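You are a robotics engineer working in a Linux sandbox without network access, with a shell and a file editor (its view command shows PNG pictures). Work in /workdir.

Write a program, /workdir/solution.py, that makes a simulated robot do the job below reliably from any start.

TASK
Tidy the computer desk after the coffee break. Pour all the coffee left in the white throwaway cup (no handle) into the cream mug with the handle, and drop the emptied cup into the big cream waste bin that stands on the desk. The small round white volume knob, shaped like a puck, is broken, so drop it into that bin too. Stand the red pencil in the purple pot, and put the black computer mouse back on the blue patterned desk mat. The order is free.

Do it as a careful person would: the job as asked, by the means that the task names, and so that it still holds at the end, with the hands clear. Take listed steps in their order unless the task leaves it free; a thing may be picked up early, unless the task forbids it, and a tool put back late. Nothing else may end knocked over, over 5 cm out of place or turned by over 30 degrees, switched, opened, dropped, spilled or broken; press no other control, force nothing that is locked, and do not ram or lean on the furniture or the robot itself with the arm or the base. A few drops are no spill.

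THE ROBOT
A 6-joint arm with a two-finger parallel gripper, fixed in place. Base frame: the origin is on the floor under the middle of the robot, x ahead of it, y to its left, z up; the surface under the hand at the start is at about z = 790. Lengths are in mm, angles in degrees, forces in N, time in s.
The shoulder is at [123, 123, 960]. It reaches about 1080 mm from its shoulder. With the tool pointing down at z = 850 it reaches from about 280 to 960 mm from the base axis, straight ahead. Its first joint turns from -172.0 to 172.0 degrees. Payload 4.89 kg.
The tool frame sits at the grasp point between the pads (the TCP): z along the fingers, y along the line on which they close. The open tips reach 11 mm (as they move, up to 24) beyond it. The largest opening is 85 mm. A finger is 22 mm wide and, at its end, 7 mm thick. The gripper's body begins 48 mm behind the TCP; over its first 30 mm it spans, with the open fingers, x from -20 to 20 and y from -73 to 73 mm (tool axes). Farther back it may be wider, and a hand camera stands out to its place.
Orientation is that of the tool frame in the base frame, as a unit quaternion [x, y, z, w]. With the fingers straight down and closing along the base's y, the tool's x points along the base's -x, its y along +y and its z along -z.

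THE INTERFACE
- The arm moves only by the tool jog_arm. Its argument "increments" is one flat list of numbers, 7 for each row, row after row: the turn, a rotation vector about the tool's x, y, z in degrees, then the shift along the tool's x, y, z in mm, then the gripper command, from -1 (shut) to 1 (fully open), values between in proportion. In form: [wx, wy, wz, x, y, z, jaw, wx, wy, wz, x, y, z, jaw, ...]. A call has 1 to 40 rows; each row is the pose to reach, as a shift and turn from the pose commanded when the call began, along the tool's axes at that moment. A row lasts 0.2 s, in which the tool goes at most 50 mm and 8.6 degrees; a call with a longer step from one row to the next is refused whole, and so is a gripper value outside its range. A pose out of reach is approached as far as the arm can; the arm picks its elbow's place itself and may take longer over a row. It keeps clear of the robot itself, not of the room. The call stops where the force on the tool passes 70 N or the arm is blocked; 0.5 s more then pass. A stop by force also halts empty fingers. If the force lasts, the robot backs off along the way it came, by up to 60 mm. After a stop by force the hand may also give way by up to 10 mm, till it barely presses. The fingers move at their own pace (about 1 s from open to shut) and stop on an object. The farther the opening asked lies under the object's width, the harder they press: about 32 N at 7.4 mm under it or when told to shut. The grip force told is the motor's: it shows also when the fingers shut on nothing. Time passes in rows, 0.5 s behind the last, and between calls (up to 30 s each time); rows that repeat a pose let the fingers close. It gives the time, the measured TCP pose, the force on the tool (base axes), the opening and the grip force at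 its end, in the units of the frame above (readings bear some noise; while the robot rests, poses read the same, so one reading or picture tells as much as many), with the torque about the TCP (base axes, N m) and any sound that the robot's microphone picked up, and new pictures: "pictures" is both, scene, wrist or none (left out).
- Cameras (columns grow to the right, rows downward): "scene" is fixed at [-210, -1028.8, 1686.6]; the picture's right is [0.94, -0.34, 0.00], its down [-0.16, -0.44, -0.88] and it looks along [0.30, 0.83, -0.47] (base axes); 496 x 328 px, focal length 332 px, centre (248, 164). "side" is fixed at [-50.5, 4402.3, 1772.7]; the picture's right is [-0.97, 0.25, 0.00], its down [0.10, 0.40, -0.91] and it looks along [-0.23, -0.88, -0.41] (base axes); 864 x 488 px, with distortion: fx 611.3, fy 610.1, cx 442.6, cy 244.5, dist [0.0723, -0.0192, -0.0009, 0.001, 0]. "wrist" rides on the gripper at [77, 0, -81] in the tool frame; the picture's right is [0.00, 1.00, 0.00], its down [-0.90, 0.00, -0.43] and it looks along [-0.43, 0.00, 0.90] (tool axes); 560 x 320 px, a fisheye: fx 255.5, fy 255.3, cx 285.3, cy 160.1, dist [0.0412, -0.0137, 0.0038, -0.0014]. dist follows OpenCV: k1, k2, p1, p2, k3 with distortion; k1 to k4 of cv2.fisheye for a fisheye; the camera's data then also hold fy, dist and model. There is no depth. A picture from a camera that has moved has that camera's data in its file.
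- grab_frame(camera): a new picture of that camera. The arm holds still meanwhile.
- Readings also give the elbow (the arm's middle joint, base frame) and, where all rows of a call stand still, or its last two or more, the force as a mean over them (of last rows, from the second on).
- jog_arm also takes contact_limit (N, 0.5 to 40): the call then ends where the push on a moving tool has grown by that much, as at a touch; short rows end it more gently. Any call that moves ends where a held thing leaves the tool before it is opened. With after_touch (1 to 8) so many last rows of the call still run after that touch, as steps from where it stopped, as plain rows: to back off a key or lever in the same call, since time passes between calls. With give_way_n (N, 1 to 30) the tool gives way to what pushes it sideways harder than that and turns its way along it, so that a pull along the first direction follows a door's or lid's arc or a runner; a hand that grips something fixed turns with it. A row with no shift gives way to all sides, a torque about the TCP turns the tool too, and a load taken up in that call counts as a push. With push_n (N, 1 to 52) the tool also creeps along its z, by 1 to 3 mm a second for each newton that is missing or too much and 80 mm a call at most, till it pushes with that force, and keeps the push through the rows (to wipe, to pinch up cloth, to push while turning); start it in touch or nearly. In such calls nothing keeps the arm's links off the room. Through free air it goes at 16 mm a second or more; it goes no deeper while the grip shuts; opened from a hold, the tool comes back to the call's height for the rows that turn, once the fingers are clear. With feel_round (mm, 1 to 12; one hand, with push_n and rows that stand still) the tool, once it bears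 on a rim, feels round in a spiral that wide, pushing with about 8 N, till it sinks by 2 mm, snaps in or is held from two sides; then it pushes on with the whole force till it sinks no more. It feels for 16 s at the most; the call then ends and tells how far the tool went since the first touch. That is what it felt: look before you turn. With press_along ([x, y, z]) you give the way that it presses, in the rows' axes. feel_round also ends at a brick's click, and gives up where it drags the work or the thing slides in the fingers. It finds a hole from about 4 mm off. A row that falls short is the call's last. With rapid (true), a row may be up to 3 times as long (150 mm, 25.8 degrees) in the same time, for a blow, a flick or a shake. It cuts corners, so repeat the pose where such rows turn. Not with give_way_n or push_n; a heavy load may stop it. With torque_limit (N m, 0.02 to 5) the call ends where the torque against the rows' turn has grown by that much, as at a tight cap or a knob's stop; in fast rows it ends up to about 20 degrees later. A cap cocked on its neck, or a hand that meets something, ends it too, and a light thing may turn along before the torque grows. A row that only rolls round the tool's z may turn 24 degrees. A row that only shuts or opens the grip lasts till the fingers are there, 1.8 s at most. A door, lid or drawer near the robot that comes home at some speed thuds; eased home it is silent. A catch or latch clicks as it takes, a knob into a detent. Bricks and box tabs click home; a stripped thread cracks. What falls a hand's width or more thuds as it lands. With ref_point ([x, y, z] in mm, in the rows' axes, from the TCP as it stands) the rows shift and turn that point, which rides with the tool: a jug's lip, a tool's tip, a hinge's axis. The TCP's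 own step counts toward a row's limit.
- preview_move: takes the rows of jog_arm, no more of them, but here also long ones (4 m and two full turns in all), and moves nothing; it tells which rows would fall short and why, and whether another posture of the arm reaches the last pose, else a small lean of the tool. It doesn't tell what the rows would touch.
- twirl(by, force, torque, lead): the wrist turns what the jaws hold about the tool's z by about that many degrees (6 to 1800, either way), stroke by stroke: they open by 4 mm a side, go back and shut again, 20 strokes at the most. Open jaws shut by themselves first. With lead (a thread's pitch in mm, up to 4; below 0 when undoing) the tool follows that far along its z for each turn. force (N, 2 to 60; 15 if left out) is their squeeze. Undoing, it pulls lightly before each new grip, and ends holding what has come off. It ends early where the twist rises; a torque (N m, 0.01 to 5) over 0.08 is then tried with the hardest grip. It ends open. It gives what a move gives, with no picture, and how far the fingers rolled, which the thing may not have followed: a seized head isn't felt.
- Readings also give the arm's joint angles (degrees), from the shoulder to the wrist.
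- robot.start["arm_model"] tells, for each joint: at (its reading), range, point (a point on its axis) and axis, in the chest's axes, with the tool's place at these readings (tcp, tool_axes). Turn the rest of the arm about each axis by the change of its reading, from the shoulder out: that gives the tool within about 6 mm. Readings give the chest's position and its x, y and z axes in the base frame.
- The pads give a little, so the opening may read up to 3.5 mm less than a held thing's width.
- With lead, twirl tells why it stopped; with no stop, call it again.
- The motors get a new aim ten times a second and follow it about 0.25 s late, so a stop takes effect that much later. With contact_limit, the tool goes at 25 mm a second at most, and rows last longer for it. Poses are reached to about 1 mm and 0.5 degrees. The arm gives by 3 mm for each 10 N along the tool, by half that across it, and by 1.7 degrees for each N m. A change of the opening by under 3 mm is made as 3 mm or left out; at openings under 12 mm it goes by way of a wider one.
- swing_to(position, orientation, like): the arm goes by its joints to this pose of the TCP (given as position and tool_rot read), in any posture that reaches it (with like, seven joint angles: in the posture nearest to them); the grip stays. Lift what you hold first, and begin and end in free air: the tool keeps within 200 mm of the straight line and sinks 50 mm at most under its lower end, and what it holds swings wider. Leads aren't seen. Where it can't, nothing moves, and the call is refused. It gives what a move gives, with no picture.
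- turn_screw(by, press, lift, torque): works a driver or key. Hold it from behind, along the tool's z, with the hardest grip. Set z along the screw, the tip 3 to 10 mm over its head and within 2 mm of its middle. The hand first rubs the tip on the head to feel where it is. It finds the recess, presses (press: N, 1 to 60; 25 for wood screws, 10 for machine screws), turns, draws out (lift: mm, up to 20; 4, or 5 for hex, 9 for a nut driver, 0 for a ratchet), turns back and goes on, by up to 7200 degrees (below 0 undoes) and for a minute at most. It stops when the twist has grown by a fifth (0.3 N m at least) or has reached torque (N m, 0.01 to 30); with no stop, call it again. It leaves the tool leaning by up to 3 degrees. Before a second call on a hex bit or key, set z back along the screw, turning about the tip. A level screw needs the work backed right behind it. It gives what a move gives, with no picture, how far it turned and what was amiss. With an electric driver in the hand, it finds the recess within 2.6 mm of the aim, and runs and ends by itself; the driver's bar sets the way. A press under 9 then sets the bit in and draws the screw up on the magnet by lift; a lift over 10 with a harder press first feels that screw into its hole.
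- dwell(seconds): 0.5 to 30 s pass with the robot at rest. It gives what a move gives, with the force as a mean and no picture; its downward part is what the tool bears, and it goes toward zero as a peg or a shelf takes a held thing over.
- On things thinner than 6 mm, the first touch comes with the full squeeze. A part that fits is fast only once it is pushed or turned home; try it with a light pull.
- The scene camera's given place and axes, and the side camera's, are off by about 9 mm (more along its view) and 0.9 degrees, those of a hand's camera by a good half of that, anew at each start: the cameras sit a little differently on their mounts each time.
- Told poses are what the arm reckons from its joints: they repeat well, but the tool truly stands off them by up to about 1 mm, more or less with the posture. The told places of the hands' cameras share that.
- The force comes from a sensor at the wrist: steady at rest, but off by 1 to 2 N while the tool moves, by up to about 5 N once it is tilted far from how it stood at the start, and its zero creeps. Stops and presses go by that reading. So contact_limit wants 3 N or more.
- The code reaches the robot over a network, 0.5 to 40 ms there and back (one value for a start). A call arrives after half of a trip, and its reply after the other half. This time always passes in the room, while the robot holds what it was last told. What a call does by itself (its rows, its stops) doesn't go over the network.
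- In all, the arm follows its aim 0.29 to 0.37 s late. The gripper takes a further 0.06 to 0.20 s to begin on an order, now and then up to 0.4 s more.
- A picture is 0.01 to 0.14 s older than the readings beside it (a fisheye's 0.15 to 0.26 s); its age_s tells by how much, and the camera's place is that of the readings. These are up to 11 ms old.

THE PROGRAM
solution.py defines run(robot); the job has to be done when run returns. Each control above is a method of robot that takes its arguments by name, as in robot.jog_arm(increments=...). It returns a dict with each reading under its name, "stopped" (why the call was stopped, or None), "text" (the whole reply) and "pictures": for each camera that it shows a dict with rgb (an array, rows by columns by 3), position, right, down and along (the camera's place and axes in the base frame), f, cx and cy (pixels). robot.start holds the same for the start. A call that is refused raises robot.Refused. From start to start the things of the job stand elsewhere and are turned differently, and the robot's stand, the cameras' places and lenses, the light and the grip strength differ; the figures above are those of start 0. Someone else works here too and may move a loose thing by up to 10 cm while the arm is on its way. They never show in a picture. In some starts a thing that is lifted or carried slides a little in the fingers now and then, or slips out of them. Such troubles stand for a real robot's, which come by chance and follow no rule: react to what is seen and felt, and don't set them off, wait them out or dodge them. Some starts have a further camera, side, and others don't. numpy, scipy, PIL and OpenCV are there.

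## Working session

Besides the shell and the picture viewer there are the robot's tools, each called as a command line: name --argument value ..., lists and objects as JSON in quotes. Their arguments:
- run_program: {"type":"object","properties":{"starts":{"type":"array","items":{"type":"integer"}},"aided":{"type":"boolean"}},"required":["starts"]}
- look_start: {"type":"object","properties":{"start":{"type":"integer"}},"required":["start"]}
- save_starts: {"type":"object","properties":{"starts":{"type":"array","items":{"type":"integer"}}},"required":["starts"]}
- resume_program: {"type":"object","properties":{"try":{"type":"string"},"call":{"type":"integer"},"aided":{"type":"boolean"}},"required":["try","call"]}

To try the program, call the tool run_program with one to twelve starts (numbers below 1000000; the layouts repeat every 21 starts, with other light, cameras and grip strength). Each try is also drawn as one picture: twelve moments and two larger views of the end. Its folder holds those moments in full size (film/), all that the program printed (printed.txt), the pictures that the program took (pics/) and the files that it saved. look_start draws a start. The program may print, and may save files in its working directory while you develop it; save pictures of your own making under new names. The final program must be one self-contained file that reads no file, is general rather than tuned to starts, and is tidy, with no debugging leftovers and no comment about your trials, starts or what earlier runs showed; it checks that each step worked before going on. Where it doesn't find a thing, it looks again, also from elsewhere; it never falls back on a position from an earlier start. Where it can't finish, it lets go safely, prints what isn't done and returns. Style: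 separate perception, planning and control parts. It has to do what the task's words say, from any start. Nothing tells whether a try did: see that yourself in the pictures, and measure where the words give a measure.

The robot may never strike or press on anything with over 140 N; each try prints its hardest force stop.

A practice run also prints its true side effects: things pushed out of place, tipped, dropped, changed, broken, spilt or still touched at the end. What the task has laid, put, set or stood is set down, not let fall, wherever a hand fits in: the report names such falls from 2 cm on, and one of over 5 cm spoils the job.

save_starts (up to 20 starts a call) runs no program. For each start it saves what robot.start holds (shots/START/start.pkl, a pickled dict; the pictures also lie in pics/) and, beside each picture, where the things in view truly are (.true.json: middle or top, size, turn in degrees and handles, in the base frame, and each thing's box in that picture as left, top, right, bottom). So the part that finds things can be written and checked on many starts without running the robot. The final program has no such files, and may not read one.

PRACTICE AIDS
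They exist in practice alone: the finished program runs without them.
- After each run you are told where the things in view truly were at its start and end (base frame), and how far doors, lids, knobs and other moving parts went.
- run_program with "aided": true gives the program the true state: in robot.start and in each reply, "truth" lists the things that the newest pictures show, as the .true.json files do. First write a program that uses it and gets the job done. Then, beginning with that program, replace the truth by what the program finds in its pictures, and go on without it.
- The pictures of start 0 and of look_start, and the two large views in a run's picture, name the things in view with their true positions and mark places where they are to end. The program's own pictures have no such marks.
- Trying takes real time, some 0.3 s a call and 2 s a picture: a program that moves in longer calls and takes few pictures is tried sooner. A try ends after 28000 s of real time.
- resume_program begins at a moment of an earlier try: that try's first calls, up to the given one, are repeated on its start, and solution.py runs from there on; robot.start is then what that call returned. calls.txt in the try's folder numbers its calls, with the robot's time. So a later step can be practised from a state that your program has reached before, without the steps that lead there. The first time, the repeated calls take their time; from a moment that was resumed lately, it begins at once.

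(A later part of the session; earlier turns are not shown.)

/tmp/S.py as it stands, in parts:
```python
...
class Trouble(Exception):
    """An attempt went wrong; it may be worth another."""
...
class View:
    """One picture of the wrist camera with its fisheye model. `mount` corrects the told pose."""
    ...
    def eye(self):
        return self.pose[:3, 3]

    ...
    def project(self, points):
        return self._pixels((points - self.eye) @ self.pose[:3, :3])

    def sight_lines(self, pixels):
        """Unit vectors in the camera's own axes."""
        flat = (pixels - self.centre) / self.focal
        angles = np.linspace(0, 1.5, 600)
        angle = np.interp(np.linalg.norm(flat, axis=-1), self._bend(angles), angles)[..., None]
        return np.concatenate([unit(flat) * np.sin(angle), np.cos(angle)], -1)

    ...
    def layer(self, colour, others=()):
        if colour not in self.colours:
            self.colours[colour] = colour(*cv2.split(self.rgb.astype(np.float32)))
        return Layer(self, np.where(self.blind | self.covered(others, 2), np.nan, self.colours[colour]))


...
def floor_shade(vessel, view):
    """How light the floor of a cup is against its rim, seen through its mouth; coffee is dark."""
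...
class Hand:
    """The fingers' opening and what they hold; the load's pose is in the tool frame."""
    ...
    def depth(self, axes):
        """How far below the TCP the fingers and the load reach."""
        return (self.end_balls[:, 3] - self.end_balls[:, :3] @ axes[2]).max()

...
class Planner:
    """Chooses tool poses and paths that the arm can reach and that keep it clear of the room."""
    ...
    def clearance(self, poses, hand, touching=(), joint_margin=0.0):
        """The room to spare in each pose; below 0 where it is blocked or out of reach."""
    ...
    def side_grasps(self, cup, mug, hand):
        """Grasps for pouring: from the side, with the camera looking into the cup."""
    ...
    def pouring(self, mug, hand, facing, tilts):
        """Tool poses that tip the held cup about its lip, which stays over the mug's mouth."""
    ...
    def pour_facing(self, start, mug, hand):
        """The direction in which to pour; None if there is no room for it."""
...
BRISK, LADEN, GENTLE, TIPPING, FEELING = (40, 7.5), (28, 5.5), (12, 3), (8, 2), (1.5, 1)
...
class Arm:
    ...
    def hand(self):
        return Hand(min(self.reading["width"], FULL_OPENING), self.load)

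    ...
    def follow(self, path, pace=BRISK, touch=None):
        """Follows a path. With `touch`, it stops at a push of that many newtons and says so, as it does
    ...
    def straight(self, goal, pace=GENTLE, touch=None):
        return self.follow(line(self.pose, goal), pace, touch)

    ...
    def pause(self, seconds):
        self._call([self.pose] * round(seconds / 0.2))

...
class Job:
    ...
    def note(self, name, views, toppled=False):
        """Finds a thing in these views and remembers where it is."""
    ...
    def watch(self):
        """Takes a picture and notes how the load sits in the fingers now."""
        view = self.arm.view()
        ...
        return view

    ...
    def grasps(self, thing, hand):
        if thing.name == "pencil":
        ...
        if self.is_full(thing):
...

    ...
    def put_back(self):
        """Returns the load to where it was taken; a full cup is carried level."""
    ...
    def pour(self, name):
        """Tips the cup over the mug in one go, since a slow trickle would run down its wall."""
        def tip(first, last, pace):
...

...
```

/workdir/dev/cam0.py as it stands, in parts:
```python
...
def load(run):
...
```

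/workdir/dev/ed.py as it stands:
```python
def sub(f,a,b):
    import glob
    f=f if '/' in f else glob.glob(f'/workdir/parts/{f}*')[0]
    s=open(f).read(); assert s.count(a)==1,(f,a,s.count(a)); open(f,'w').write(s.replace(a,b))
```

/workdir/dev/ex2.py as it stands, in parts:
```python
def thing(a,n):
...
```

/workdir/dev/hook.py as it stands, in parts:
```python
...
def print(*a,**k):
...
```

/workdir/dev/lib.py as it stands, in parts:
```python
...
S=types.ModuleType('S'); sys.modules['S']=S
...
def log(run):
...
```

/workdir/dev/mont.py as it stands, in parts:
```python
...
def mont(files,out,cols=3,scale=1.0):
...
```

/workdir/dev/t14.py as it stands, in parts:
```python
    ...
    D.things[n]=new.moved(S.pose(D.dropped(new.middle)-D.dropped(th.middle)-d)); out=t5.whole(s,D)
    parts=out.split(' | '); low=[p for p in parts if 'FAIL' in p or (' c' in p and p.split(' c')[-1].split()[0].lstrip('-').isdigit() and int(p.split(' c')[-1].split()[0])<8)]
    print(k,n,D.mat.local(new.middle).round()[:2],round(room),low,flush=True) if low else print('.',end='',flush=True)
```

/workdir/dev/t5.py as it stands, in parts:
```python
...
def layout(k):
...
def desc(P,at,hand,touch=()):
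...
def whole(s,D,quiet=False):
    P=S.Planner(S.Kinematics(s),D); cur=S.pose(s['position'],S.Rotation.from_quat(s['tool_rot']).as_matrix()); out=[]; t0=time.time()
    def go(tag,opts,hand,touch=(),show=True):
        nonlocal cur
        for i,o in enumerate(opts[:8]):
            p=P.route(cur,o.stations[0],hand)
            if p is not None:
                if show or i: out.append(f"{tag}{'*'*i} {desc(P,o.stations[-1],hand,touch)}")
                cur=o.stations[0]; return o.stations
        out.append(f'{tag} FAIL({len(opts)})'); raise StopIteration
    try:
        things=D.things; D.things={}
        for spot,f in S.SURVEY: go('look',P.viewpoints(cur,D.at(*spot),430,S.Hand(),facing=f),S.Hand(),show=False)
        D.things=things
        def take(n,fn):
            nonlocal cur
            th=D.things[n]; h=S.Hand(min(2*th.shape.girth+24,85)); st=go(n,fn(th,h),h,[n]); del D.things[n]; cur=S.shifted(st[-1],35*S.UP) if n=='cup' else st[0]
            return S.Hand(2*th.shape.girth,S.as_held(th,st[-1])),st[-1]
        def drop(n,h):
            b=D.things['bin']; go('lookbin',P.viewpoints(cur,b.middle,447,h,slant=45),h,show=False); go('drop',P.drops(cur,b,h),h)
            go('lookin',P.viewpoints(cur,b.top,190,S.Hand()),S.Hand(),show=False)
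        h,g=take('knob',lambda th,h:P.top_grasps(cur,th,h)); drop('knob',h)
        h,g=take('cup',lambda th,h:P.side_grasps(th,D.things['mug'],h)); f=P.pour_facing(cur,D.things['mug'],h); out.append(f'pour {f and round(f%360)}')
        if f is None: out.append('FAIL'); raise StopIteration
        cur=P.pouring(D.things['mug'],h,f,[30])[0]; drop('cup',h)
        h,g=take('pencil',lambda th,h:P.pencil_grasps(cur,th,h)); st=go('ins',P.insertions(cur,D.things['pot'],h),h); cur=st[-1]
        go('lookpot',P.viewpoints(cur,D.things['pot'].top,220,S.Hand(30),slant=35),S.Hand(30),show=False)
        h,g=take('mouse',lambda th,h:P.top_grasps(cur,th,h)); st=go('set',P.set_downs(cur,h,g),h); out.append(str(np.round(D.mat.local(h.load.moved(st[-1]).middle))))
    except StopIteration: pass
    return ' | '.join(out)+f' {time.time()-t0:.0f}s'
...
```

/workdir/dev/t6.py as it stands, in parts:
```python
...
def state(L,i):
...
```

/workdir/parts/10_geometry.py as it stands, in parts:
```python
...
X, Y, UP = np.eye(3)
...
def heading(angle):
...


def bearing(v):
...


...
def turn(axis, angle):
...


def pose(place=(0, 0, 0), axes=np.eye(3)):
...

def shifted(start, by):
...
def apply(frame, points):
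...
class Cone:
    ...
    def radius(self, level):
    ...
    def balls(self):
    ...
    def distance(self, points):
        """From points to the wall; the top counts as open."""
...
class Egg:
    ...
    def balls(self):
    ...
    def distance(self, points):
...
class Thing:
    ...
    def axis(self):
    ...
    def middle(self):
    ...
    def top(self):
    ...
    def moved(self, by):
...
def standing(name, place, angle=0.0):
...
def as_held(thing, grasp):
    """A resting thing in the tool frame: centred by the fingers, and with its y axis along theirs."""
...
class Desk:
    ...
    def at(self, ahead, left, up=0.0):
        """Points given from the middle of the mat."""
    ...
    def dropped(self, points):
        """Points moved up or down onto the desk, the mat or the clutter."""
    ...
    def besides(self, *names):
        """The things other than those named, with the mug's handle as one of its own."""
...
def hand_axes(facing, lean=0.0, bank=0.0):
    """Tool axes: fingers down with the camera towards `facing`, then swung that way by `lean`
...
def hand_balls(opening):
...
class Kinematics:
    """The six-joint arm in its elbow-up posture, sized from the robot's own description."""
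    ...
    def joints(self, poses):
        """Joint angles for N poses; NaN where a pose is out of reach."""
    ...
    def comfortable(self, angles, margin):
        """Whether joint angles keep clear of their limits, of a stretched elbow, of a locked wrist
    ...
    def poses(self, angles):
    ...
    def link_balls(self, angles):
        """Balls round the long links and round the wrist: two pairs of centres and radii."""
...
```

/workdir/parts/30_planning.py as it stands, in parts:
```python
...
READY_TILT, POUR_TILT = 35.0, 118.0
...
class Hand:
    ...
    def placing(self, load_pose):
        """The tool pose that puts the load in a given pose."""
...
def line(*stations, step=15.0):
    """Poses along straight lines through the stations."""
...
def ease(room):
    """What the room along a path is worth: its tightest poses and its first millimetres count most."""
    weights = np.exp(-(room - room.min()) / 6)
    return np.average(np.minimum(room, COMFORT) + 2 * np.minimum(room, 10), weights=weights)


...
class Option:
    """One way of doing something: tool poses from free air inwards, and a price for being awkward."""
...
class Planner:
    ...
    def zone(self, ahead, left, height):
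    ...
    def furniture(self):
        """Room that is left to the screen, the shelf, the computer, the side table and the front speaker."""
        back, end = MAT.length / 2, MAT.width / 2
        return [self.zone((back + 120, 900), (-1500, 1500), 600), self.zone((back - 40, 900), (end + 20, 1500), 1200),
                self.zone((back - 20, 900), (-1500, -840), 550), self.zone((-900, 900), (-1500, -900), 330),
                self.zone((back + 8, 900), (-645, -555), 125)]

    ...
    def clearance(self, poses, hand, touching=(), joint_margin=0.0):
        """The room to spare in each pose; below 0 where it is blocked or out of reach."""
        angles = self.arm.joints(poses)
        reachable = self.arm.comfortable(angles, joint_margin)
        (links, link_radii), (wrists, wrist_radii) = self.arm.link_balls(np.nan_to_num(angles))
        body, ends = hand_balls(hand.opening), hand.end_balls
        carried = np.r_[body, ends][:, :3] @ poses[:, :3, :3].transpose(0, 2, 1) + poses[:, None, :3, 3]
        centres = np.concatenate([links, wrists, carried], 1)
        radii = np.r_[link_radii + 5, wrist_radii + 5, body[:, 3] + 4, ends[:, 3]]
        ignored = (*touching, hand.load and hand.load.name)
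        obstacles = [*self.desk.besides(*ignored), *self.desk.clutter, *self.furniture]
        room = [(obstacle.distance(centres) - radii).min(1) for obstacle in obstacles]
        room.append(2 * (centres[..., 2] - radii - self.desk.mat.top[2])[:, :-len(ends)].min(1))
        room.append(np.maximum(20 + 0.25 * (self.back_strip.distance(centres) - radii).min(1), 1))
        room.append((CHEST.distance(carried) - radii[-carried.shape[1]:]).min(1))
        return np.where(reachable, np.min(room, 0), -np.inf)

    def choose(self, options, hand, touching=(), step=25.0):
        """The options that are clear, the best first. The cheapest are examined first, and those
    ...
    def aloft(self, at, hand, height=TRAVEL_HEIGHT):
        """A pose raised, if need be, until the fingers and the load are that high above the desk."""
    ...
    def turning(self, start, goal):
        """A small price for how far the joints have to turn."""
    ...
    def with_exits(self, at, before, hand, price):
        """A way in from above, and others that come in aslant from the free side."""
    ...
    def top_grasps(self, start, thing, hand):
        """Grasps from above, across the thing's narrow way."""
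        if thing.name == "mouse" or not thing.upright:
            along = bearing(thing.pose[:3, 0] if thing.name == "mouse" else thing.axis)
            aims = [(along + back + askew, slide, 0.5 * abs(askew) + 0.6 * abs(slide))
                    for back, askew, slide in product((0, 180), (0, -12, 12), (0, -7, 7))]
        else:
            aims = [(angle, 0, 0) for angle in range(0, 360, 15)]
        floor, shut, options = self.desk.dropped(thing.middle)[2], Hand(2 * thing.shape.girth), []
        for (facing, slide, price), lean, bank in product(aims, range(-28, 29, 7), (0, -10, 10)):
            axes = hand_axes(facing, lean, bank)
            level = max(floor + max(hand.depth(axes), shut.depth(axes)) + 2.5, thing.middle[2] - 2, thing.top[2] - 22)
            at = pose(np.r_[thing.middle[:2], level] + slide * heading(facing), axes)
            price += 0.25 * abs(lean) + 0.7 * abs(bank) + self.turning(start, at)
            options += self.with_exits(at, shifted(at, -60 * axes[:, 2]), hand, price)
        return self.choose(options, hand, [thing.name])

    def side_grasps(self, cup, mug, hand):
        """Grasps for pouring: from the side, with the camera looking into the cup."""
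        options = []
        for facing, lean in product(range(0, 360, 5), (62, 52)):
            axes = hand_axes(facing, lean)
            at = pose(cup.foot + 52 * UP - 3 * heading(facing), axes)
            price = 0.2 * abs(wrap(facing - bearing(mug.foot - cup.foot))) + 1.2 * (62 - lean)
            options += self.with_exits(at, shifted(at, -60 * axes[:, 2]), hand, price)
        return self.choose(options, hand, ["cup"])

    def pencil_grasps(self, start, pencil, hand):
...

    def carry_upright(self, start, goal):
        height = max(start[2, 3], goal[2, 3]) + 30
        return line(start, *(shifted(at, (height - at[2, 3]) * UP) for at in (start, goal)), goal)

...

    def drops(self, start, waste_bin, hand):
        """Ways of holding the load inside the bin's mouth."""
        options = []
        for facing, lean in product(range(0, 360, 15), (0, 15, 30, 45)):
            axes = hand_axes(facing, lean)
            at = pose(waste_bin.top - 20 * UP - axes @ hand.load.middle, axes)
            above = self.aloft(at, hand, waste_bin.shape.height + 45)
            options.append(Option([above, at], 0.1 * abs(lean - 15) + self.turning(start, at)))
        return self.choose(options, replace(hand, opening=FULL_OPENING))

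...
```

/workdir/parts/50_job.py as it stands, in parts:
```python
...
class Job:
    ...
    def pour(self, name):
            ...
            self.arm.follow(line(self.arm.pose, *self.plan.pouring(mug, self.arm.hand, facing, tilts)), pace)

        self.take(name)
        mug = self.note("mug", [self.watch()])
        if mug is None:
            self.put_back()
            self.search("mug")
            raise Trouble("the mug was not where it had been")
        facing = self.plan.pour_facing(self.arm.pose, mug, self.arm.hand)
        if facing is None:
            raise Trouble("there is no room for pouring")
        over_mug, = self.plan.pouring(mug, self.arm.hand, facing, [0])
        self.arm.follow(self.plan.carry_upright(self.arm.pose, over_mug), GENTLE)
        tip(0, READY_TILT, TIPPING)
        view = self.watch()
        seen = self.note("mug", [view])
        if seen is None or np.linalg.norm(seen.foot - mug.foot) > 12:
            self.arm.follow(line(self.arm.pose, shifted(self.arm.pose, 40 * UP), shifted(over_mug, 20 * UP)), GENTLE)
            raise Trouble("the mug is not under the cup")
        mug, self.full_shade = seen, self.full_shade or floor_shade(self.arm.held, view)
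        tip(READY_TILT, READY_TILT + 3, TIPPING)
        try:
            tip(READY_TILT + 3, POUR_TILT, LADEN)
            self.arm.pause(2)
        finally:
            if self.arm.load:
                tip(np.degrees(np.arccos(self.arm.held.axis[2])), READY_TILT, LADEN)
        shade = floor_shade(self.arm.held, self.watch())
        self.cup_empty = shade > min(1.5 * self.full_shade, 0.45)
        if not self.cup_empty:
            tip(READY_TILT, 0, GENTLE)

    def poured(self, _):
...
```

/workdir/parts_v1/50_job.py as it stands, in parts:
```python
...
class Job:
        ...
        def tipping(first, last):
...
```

```bash
cd /workdir/dev; cat > t15.py <<'E'
from lib import *
import t5
def why(P,poses,hand,touch=()):
    a=P.arm.joints(poses); ok=P.arm.comfortable(a,2); (l,lr),(w,wr)=P.arm.link_balls(np.nan_to_num(a)); body,ends=S.hand_balls(hand.opening),hand.end_balls
    car=np.r_[body,ends][:,:3]@poses[:,:3,:3].transpose(0,2,1)+poses[:,None,:3,3]; c=np.concatenate([l,w,car],1); r=np.r_[lr+5,wr+5,body[:,3]+4,ends[:,3]]
    names=['link']*len(lr)+['w1']*4+['w2']*4+['body']*6+['cam']*2+['side']*(len(body)-8)+['fing']*len(ends); out=[]
    for o in P.desk.besides(*touch)+P.furniture+P.desk.clutter:
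        d=o.distance(c)-r; i,j=np.unravel_index(d.argmin(),d.shape)
        if d.min()<8: out.append(f"{o.name}:{names[j]}{d.min():.0f}@{i}")
    return ' '.join(out)+(f' unreach{np.flatnonzero(~ok)} {a[~ok][0].round()}' if not ok.all() else '')
if __name__=='__main__':
  for k,n,p in ((11,None,None),(2,'cup',(-18,56)),(3,'pot',(-16,210)),(1,'mug',(-5,-48))):
    s,D=t5.layout(k); P=S.Planner(S.Kinematics(s),D)
    if n: D.things[n]=S.standing(n,D.dropped(D.at(*p)),-90)
    cup=D.things['cup']; o=P.side_grasps(cup,D.things['mug'],S.Hand()); g=o[0].stations[-1]; h=S.Hand(64,S.as_held(cup,g)); del D.things['cup']
    print(k,n,[t5.desc(P,x.stations[-1],S.Hand()) for x in o[:3]], P.pour_facing(S.shifted(g,35*S.UP),D.things['mug'],h))
    for f in (230,250,265,280,300): print('  ',f,why(P,np.array(P.pouring(D.things['mug'],h,f,np.linspace(0,128,10))),h,['mug']))
E
python3 t15.py | grep -v "no bin\|missing"
```

```text
11 None ['f315 l52 b0 c55', 'f320 l52 b0 c53', 'f325 l52 b0 c51'] None
   230  unreach[9] [ -43.   16.  136.  140.   14. -102.]
   250 
   265 
   280  unreach[0] [ 11.  18. 113. 129. 142. -88.]
   300  unreach[9] [ -28.   42.   75.   43.   59. -172.]
2 cup ['f335 l52 b0 c19', 'f30 l52 b0 c51', 'f330 l52 b0 c15'] None
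   230  unreach[9] [ -43.    9.  146.  146.   14. -101.]
   250 
   265 bin:w15@9
   280 bin:w15@9
   300  unreach[9] [ -27.   34.   89.   49.   58. -171.]
3 pot ['f320 l52 b0 c52', 'f325 l52 b0 c50', 'f330 l52 b0 c48'] None
   230  unreach[9] [-37.  21. 141. 173.  14. -79.]
   250 
   265 
   280 
   300  unreach[9] [ -24.   39.   81.   46.   56. -170.]
1 mug ['f315 l52 b0 c54', 'f320 l52 b0 c50', 'f325 l52 b0 c46'] None
   230 
   250  unreach[9] [ -25.   23.  121.  126.   15. -109.]
   265 
   280 
   300  unreach[0 9] [  23.   23.  109.  142.  141. -102.]
```

```bash
cd /workdir/dev; python3 - <<'E'
from ed import sub
import re
s=open('/workdir/parts/30_planning.py').read()
a=s.index('    def carry_upright'); b=s.index('    def drops(')
s=s[:a]+'''    def pours(self, start, mug, hand):
        """Ways of taking the held cup over the mug, level or nearly so, and of tipping it there.
        The fourth station has it ready to pour."""
        cup, options = hand.load.moved(start), []
        now = bearing(cup.pose[:3, 0])
        for off, tilt in product(range(-180, 180, 10), (0, 12, 24)):
            tilts = [tilt, *np.linspace(READY_TILT, POUR_TILT + 6, 8)]
            over_mug, *tipping = self.pouring(mug, hand, now + off, tilts)
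            lifted = hand.placing(pose(cup.foot, turn(UP, now) @ turn(Y, tilt)))
            way = [self.aloft(at, hand, mug.shape.height + 20) for at in (lifted, over_mug, tipping[0])]
            options.append(Option([*way, *tipping], 0.1 * abs(off) + 0.4 * tilt))
        return self.choose(options, hand, ["mug"])

'''+s[b:]
open('/workdir/parts/30_planning.py','w').write(s)
sub('30','''        return self.choose(options, hand, ["cup"])
''','''        return [option for option in self.choose(options, hand, ["cup"])[:10]
                if self.pours(option.stations[-1], mug, Hand(2 * cup.shape.girth, as_held(cup, option.stations[-1])))]
''')
sub('30','link_radii + 5, wrist_radii + 5, body[:, 3] + 4','link_radii + 3, wrist_radii + 1, body[:, 3] + 1')
sub('30','2 * np.minimum(room, 10)','2 * np.minimum(room, 13)')
sub('30','product((0, 180), (0, -12, 12), (0, -7, 7))','product((0, 180), range(-24, 25, 12), (0, -7, 7))')
sub('30','range(-28, 29, 7), (0, -10, 10))','range(-35, 36, 7), (0, -10, 10))')
sub('50','''        facing = self.plan.pour_facing(self.arm.pose, mug, self.arm.hand)
        if facing is None:
            raise Trouble("there is no room for pouring")
        over_mug, = self.plan.pouring(mug, self.arm.hand, facing, [0])
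        self.arm.follow(self.plan.carry_upright(self.arm.pose, over_mug), GENTLE)
        tip(0, READY_TILT, TIPPING)
        view = self.watch()
        seen = self.note("mug", [view])
        if seen is None or np.linalg.norm(seen.foot - mug.foot) > 12:
            self.arm.follow(line(self.arm.pose, shifted(self.arm.pose, 40 * UP), shifted(over_mug, 20 * UP)), GENTLE)
            raise Trouble("the mug is not under the cup")
        mug, self.full_shade = seen, self.full_shade or floor_shade(self.arm.held, view)
        tip(READY_TILT, READY_TILT + 3, TIPPING)
        try:
            tip(READY_TILT + 3, POUR_TILT, LADEN)
            self.arm.pause(2)
        finally:
            if self.arm.load:
                tip(np.degrees(np.arccos(self.arm.held.axis[2])), READY_TILT, LADEN)
        shade = floor_shade(self.arm.held, self.watch())
        self.cup_empty = shade > min(1.5 * self.full_shade, 0.45)
        if not self.cup_empty:
            tip(READY_TILT, 0, GENTLE)
''','''        options = self.plan.pours(self.arm.pose, mug, self.arm.hand)
        if not options:
            self.put_back()
            raise Trouble("there is no room for pouring")
        *way, ready = options[0].stations[:4]
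        facing = bearing((ready @ self.arm.load.pose)[:3, 0])
        self.arm.follow(line(self.arm.pose, *way), GENTLE)
        view = self.watch()
        seen = self.note("mug", [view])
        if seen is None or np.linalg.norm(seen.foot - mug.foot) > 12:
            self.arm.straight(way[1])
            raise Trouble("the mug is not under the cup")
        mug, self.full_shade = seen, self.full_shade or floor_shade(self.arm.held, view)
        tip(READY_TILT, READY_TILT, GENTLE)
        try:
            tip(READY_TILT, POUR_TILT, LADEN)
            self.arm.pause(2)
        finally:
            if self.arm.load:
                tip(np.degrees(np.arccos(self.arm.held.axis[2])), READY_TILT, LADEN)
                self.arm.straight(way[2])
        self.cup_empty = floor_shade(self.arm.held, self.watch()) > min(1.5 * self.full_shade, 0.5)
''')
sub('/workdir/dev/t5.py',"f=P.pour_facing(cur,D.things['mug'],h);","oo=P.pours(cur,D.things['mug'],h); f=S.bearing((oo[0].stations[3]@h.load.pose)[:3,0]) if oo else None;")
E
cat > t16.py <<'E'
from lib import *
import t6
# coffee level, monitor extent
ims=[]
for run in sorted(glob.glob('/workdir/runs/01[56]_*')):
    L=log(run.split('/')[-1]+'')if False else pickle.load(open(run+'/log.pkl','rb'))
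    i=[i for i,l in enumerate(L) if 'dev' in l and l['dev']['load'] and l['dev']['load'][0]=='cup'][0]
    v,desk,held,d=t6.state(L,i); lay=v.layer(S.brightness); lv=np.arange(5,70); a=np.radians(np.arange(-50,51,10))
    b=[np.nanmean(lay.at(S.apply(held.pose,np.c_[(held.shape.radius(z)-2)*np.cos(a),(held.shape.radius(z)-2)*np.sin(a),0*a+z]))) for z in lv]
    print(run[-7:],lv[np.argmax(np.diff(np.log(b)))],end='; ')
L=log('016_start9'); d=[l['dev'] for l in L if 'dev' in l][-1]
for i in (0,6,8,10):
    v=S.View(L[i]['pictures']['wrist'],85); v.mount=d['mount']; im=cv2.resize((255*(v.rgb/255.)**.6).astype('u1'),None,fx=1.4,fy=1.4)
    for y,col in((-420,(0,255,0)),(-480,(255,0,0)),(120,(0,255,255))):
        for p in (v.project(S.apply(d['mat'],np.array([[285,y,z] for z in range(0,560,20)])))+.5)*1.4: cv2.circle(im,(int(p[0]),int(p[1])),2,col,-1)
    ims.append(im)
mont(ims,'/workdir/view/a.png',2,1.0)
E
python3 t16.py; echo; python3 t12.py | cut -c1-120;  python3 t5.py 0 1 2 3 6 11 14 | grep -v "no bin\|missing" | cut -c1-230
```

```text
_start5 27; _start6 24; _start7 24; _start8 25; start10 25; start11 25; start12 25; start13 26; start14 23; _start2 25; _start8 27; _start9 23; 
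mouse [  76. -564.] bin [ -26. -690.] mat [596. 229. 790.] 60 4.1
   f0 l14 b10 c5 15 bin:side1@84 mon:cam110@27 spk:cam2@27 strip:cam1@27
   f180 l-14 b-10 c7 18 bin:side1@84 mon:body176@27 spk:body65@27 strip:body66@27
   f156 l-21 b-10 c8 31 bin:side5@27 mon:side158@27 spk:fing59@27 strip:side48@27
   f168 l-14 b-10 c4 24 bin:wrist0@27 mon:side167@27 spk:body61@27 strip:side57@27
mouse [ 105. -490.] bin [ -94. -561.] mat [545. 180. 790.] 0 4.3
mouse [ 137. -478.] bin [ -85. -639.] mat [595. 180. 790.] 91 4.1
   f187 l14 b-10 c11 15 bin:wrist11@27 mon:wrist10@210 spk:side13@27 strip:body-41@27
   f187 l14 b-10 c11 19 bin:wrist7@27 mon:wrist17@112 spk:side12@27 strip:body-38@27
   f187 l14 b-10 c11 18 bin:wrist11@27 mon:wrist10@84 spk:side13@27 strip:body-41@27
   f199 l14 b-10 c11 21 bin:wrist9@27 mon:wrist24@140 spk:side14@27 strip:body-40@27
0 [ -72. -732.] knob f180 l0 b0 c46 | drop f30 l15 b0 c49 | cup f295 l62 b0 c33 | pour 275 | drop f240 l15 b0 c42 | pencil f273 l50 b0 c41 | ins f270 l-40 b0 c25 | mouse f160 l0 b0 c26 | set f183 l0 b0 c31 | [ -10. -360.   22.] 4s
1 [  33. -704.] knob f285 l0 b0 c38 | drop f255 l15 b0 c49 | cup f285 l62 b0 c25 | pour 265 | drop f255 l15 b0 c42 | pencil f270 l50 b0 c41 | ins f270 l-40 b0 c25 | mouse f170 l-7 b0 c27 | set f180 l-7 b0 c31 | [ -10. -360.   22.]
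2 [ -94. -561.] knob f285 l0 b0 c38 | drop f225 l15 b0 c49 | cup f290 l62 b0 c31 | pour 270 | drop f210 l15 b0 c42 | pencil f270 l50 b0 c41 | ins f260 l-40 b0 c25 | mouse FAIL(0) 7s
3 [ -18. -742.] knob f195 l0 b0 c46 | drop f315 l15 b0 c49 | cup f285 l62 b0 c25 | pour 275 | drop f270 l15 b0 c42 | pencil f270 l50 b0 c41 | ins f270 l-40 b0 c25 | mouse f167 l-14 b0 c23 | set f180 l-14 b0 c31 | [ -10. -360.   22
6 [ -67. -667.] knob f195 l0 b0 c46 | drop f210 l15 b0 c49 | cup f315 l52 b0 c55 | pour 265 | drop f255 l15 b0 c42 | pencil f270 l50 b0 c41 | ins f240 l-40 b0 c25 | mouse f170 l-21 b0 c28 | set f180 l-21 b0 c31 | [ -10. -360.   22
11 [  -7. -714.] knob f285 l0 b0 c38 | drop f210 l15 b0 c49 | cup f315 l52 b0 c55 | pour 265 | drop f210 l15 b0 c42 | pencil f270 l50 b0 c41 | ins f240 l-40 b0 c25 | mouse f170 l-7 b0 c27 | set f180 l-7 b0 c31 | [ -10. -360.   22.
14 [ -85. -639.] knob f285 l0 b0 c38 | drop f225 l15 b0 c49 | cup f285 l62 b0 c25 | pour 265 | drop f210 l15 b0 c42 | pencil f270 l50 b0 c41 | ins f270 l-40 b0 c25 | mouse* f187 l14 b-10 c11 | set f180 l14 b-10 c31 | [ -10. -360. 
```

View /workdir/view/a.png

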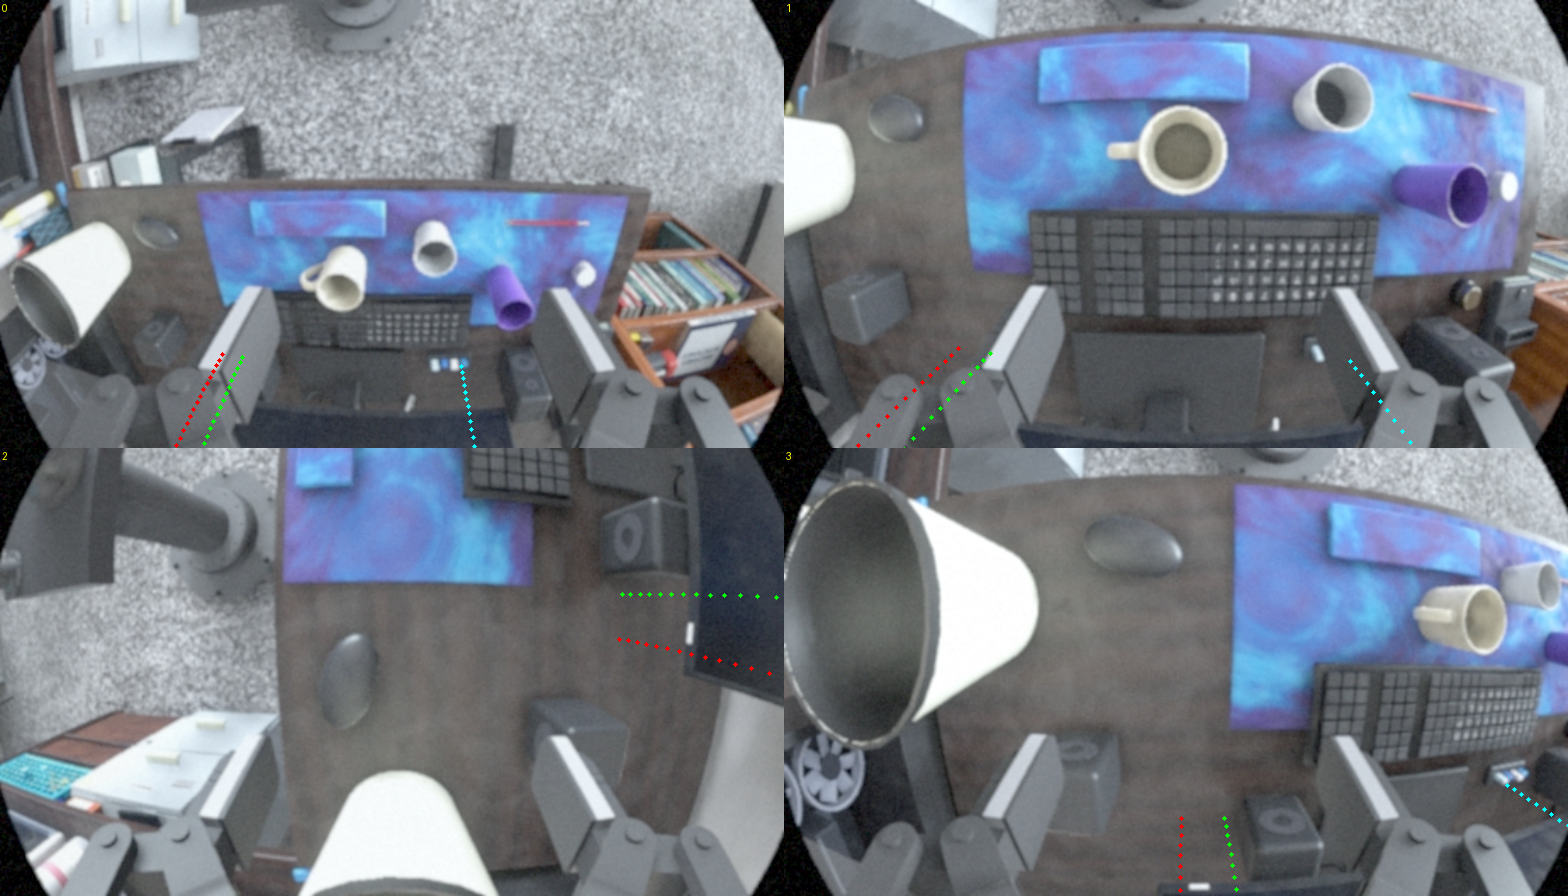

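```bash
cd /workdir/dev; cat > t17.py <<'E'
from lib import *
import t5,t15
from itertools import product
s,D=t5.layout(2); P=S.Planner(S.Kinematics(s),D); th=D.things['mouse']; hand=S.Hand(); shut=S.Hand(66); al=S.bearing(th.pose[:3,0]); R=[];A=[]
for back,ask,slide,lean,bank in product((0,180),range(-36,37,12),(-14,-7,0,7,14),range(-49,50,7),(-20,-15,-10,0,10,15,20)):
    f=al+back+ask; ax=S.hand_axes(f,lean,bank); lv=max(790+max(hand.depth(ax),shut.depth(ax))+2.5,807); A.append(S.pose(np.r_[th.middle[:2],lv]+slide*S.heading(f),ax)); R.append((round(f%360),ask,slide,lean,bank,round(lv-790)))
A=np.array(A); c=np.concatenate([P.clearance(A[i:i+500],hand,['mouse']) for i in range(0,len(A),500)])
for b in (0,10,15,20):
    idx=[i for i in np.argsort(-c) if abs(R[i][4])==b][:3]
    for i in idx: print(R[i],c[i].round(1),t15.why(P,A[i:i+1],hand,['mouse']))
E
python3 t17.py
```

```text
(158, -12, 0, 28, 0, 21) 2.6 bin:w1-1@0 zone:w22@0 zone:body-0@0
(158, -12, -7, 28, 0, 21) -0.2 bin:w14@0 zone:w2-4@0 zone:body-2@0
(350, 0, 0, -28, 0, 21) -0.7 bin:w10@0 zone:w2-4@0 zone:side-4@0
(338, -12, -14, 49, -10, 26) 11.2 bin:w17@0
(314, -36, -14, 49, 10, 26) 6.5 bin:w12@0 unreach[0] [ -40.   42.  123.  215.   88. -168.]
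(338, -12, -7, 49, -10, 26) 3.8 bin:w1-0@0
(338, -12, -14, 49, -15, 29) 10.1 bin:w16@0
(314, -36, -14, 49, 15, 29) 10.0 bin:w16@0
(206, 36, 0, 35, 15, 30) 8.2 bin:w14@0 zone:w26@0
(314, -36, -14, 49, 20, 32) 14.3 
(206, 36, -7, 35, 20, 33) 10.7 zone:w27@0
(350, 0, -14, 49, -20, 32) 9.7 bin:w26@0
```

```bash
cd /workdir/dev; cat > t18.py <<'E'
from lib import *
L=log('016_start9'); d=[l['dev'] for l in L if 'dev' in l][-1]; A=np.zeros((3,3)); b=np.zeros(3)
for i,p in((8,(686/1.4,229/1.4)),(10,(376/1.4,437/1.4))):
    v=S.View(L[i]['pictures']['wrist'],85); v.mount=d['mount']; r=v.pose[:3,:3]@v.sight_lines(np.array([p]))[0]; M=np.eye(3)-np.outer(r,r); A+=M; b+=M@v.eye
print(S.apply(np.linalg.inv(d['mat']),np.linalg.solve(A,b)).round())
ims=[]
for run,i in(('016_start9',8),('016_start2',90),('016_start14',[i for i,l in enumerate(log('016_start14')) if 'dev' in l][-4])):
    L=log(run); d=[l['dev'] for l in L if 'dev' in l][-1]
    v=S.View(L[i]['pictures']['wrist'],85); v.mount=d['mount']; im=(255*(v.rgb/255.)**.6).astype('u1')
    for p in v.project(S.apply(d['mat'],np.array([[305,-515,z] for z in range(120,560,20)]+[[195+a*35,-600+b*35,z] for z in(0,120) for a in(-1,1) for b in(-1,1)]))): cv2.circle(im,(int(p[0]+.5),int(p[1]+.5)),1,(0,255,0),-1)
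    ims.append(im)
mont(ims,'/workdir/view/a.png',3,1.0)
E
python3 t18.py
```

```text
[ 246. -497.  174.]
```

View /workdir/view/a.png

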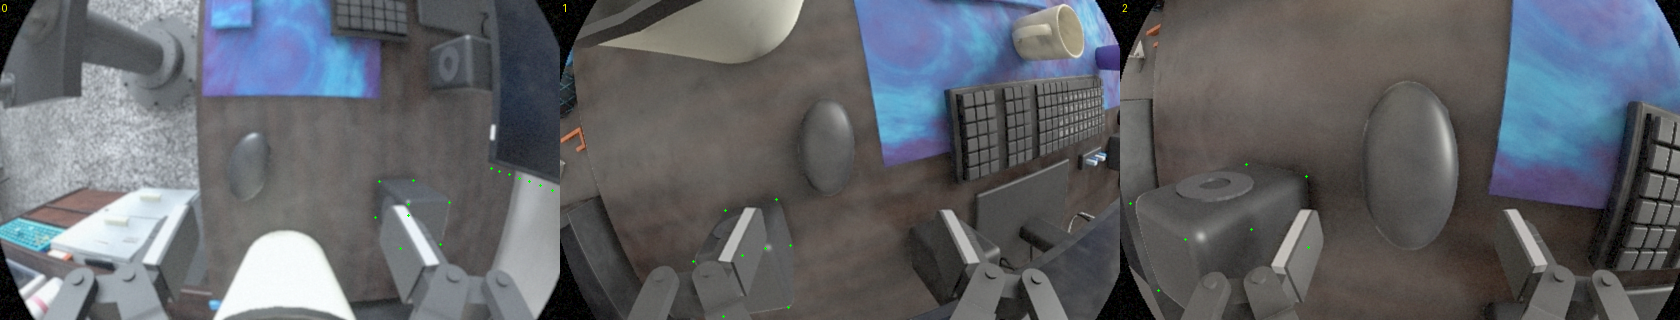

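```bash
cd /workdir/dev; cat > t18.py <<'E'
from lib import *
rays=[]; ims=[]
for run in sorted(glob.glob('/workdir/runs/01[56]_*')):
    L=pickle.load(open(run+'/log.pkl','rb')); d=[l['dev'] for l in L if 'dev' in l][-1]; inv=np.linalg.inv(d['mat']); w=85
    for i,l in enumerate(L):
        w=l.get('width',w)
        if 'dev' not in l: continue
        v=S.View(l['pictures']['wrist'],w); v.mount=d['mount']; p=v.project(S.apply(d['mat'],np.array([280,-465,130.])))
        if not(20<p[0]<540 and 10<p[1]<310): continue
        g=v.rgb.mean(2); m=(g>110)&~S.ndimage.binary_dilation(v.blind,iterations=2); lab,n=S.ndimage.label(m)
        for k in range(1,n+1):
            yy,xx=np.nonzero(lab==k)
            if 6<len(yy)<400 and np.hypot(xx.mean()-p[0],yy.mean()-p[1])<25:
                rays.append((S.apply(inv,v.eye),inv[:3,:3]@v.pose[:3,:3]@v.sight_lines(np.array([[xx.mean(),yy.mean()]]))[0]))
E_=np.array([r[0] for r in rays]); R=np.array([r[1] for r in rays])
f=lambda x: np.linalg.norm(np.cross(x-E_,R),axis=1)
x=S.least_squares(f,[280,-465,130],loss='cauchy',f_scale=2).x; print(len(rays),x.round(),(f(x)<4).sum()); print(np.unique((E_[f(x)<4]/50).round()*50,axis=0))
E
python3 t18.py
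```

```text
94 [ 285. -459.  134.] 90
[[-400. -700.  450.]
 [-300. -750.  450.]
 [-300. -600.  450.]
 [-300. -550.  450.]
 [-150. -450.  250.]
 [-150.   50.  250.]
 [-100. -600.  300.]
 [-100. -450.  450.]
 [-100. -400.  400.]
 [-100. -400.  450.]
 [-100. -350.  250.]
 [-100. -350.  450.]
 [-100. -300.  450.]
 [-100.  250.  400.]
 [ -50. -700.  400.]
 [ -50. -500.  250.]
 [ -50. -450.  350.]
 [ -50. -400.  450.]
 [  -0. -750.  400.]
 [  -0. -700.  400.]
 [  -0. -700.  450.]
 [   0. -650.  450.]
 [  -0. -500.  250.]
 [   0. -500.  450.]
 [   0. -450.  250.]
 [   0. -450.  300.]
 [  -0. -450.  400.]
 [   0. -450.  450.]
 [  -0. -400.  400.]
 [  -0. -400.  450.]
 [   0. -350.  450.]
 [  -0. -250.  450.]
 [  50. -400.  400.]
 [  50. -400.  450.]
 [  50. -300.  450.]
 [ 100. -400.  450.]]
```

```bash
cd /workdir/dev; python3 - <<'E'
from ed import sub
sub('30','self.zone((back + 120, 900), (-1500, 1500), 600)','self.zone((back + 122, 900), (-522, 1500), 600)')
sub('30','self.zone((back + 8, 900), (-645, -555), 125)','self.zone((back + 8, 900), (-637, -563), 123)')
s=open('/workdir/parts/30_planning.py').read()
a=s.index('        floor, shut, options ='); b=s.index('    def side_grasps')
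s=s[:a]+'''        floor, shut, grasps = self.desk.dropped(thing.middle)[2], Hand(2 * thing.shape.girth), []
        for (facing, slide, price), lean, bank in product(aims, range(-35, 36, 5), (0, -5, 5, -10, 10)):
            axes = hand_axes(facing, lean, bank)
            tips = max(hand.depth(axes), shut.depth(axes))
            level = max(floor + tips + 2.5, thing.middle[2] - 2, thing.top[2] - 22)
            at = pose(np.r_[thing.middle[:2], level] + slide * heading(facing), axes)
            grasps.append((at, price + 0.25 * abs(lean) + 0.7 * abs(bank) + self.turning(start, at)))
        rooms = self.clearance(np.array([at for at, _ in grasps]), hand, [thing.name])
        merits = [ease(np.array([room])) - price if room > 0 else -np.inf for room, (_, price) in zip(rooms, grasps)]
        options = []
        for at, price in (grasps[k] for k in np.argsort(merits)[::-1][:100]):
            for way_out in (-at[:3, 2], UP):
                options += self.with_exits(at, shifted(at, 60 * way_out), hand, price)
        return self.choose(options, hand, [thing.name])

'''+s[b:]
open('/workdir/parts/30_planning.py','w').write(s)
E
sed -i 's/lr+5,wr+5,body\[:,3\]+4/lr+3,wr+1,body[:,3]+1/' t12.py t15.py; /usr/bin/time -v python3 t12.py 2>&1 | grep -v "^\s[A-LN-Z]\|Major\|Minor" | cut -c1-120
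```

```text
bash: line 115: /usr/bin/time: No such file or directory
```

```bash
cd /workdir/dev; python3 t12.py 2>&1 | cut -c1-120
```

```text
mouse [  76. -564.] bin [ -26. -690.] mat [596. 229. 790.] 151 1.9
   f0 l15 b10 c10 15 bin:side4@87 mon:cam119@87 spk:cam12@27 strip:cam6@27
   f0 l15 b10 c4 19 bin:wrist4@27 mon:cam112@27 spk:cam7@27 strip:cam-1@27
   f0 l15 b10 c10 15 bin:side3@84 mon:cam119@27 spk:cam12@27 strip:cam6@27
   f180 l-15 b-10 c10 19 bin:side4@87 mon:fing184@87 spk:fing70@87 strip:body71@27
mouse [ 105. -490.] bin [ -94. -561.] mat [545. 180. 790.] 82 1.8
   f158 l30 b0 c3 21 bin:wrist3@21 mon:wrist8@190 spk:body11@21 strip:body-32@21
   f350 l-25 b0 c0 12 bin:wrist0@21 mon:wrist6@176 spk:side2@33 strip:cam-83@21
   f350 l-25 b10 c0 15 bin:wrist0@27 mon:wrist7@156 spk:side17@27 strip:cam-77@27
   f158 l30 b5 c1 21 bin:wrist9@24 mon:wrist14@207 spk:body1@24 strip:body-36@24
mouse [ 137. -478.] bin [ -85. -639.] mat [595. 180. 790.] 269 2.2
   f187 l15 b-5 c10 12 bin:wrist10@24 mon:wrist22@206 spk:side19@48 strip:body-40@24
   f187 l15 b-10 c10 15 bin:wrist18@27 mon:wrist25@197 spk:side24@75 strip:body-38@27
   f187 l15 b0 c8 12 bin:wrist8@21 mon:wrist13@202 spk:side14@57 strip:body-43@21
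   f187 l15 b-5 c10 15 bin:wrist10@24 mon:wrist22@72 spk:side19@48 strip:body-40@24
```

```bash
cd /workdir/dev; python3 - <<'E'
from ed import sub
sub('10','''        offsets = points[..., None, :] - self.balls[:, :3]
        return (np.linalg.norm(offsets, axis=-1) - self.balls[:, 3]).min(-1)''','''        return np.min([np.linalg.norm(points - ball[:3], axis=-1) - ball[3] for ball in self.balls], 0)''')
E
sed -i "s/int(p.split(' c')\[-1\].split()\[0\])<8/int(p.split(' c')[-1].split()[0])<5/" t14.py
(OMP_NUM_THREADS=1 timeout 560 python3 t14.py 1 90 cup mug pot knob pencil > /tmp/a1.txt 2>&1 &  OMP_NUM_THREADS=1 timeout 560 python3 t14.py 2 80 mouse bin mouse > /tmp/a2.txt 2>&1; wait); grep -v "no bin\|missing" /tmp/a1.txt; echo; grep -v "no bin\|missing" /tmp/a2.txt
```

```text
......2 mug [  -4. -205.] 22 ['mouse f158 l30 b0 c3']
....................2 pot [ 52. 216.] 60 ['mouse f158 l30 b0 c3']
.......2 cup [-18.  56.] 47 ['mouse f158 l30 b0 c3']
...............2 mug [  -4. -210.] 21 ['mouse f158 l30 b0 c3']
.2 knob [ 89. 313.] 106 ['mouse f158 l30 b0 c3']
..........2 pencil [-34. 176.] 27 ['mouse f158 l30 b0 c3']
................2 mug [  -3. -187.] 23 ['mouse f158 l30 b0 c3']
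........

.............14 bin [ -57. -586.] 91 ['mouse FAIL(0) 6s']
....................16 bin [  33. -618.] 36 ['mouse f146 l-35 b-10 c4']
..2 bin [  -2. -595.] 33 ['mouse FAIL(0) 5s']
....................2 bin [  -3. -587.] 28 ['mouse FAIL(0) 4s']
.....................
```

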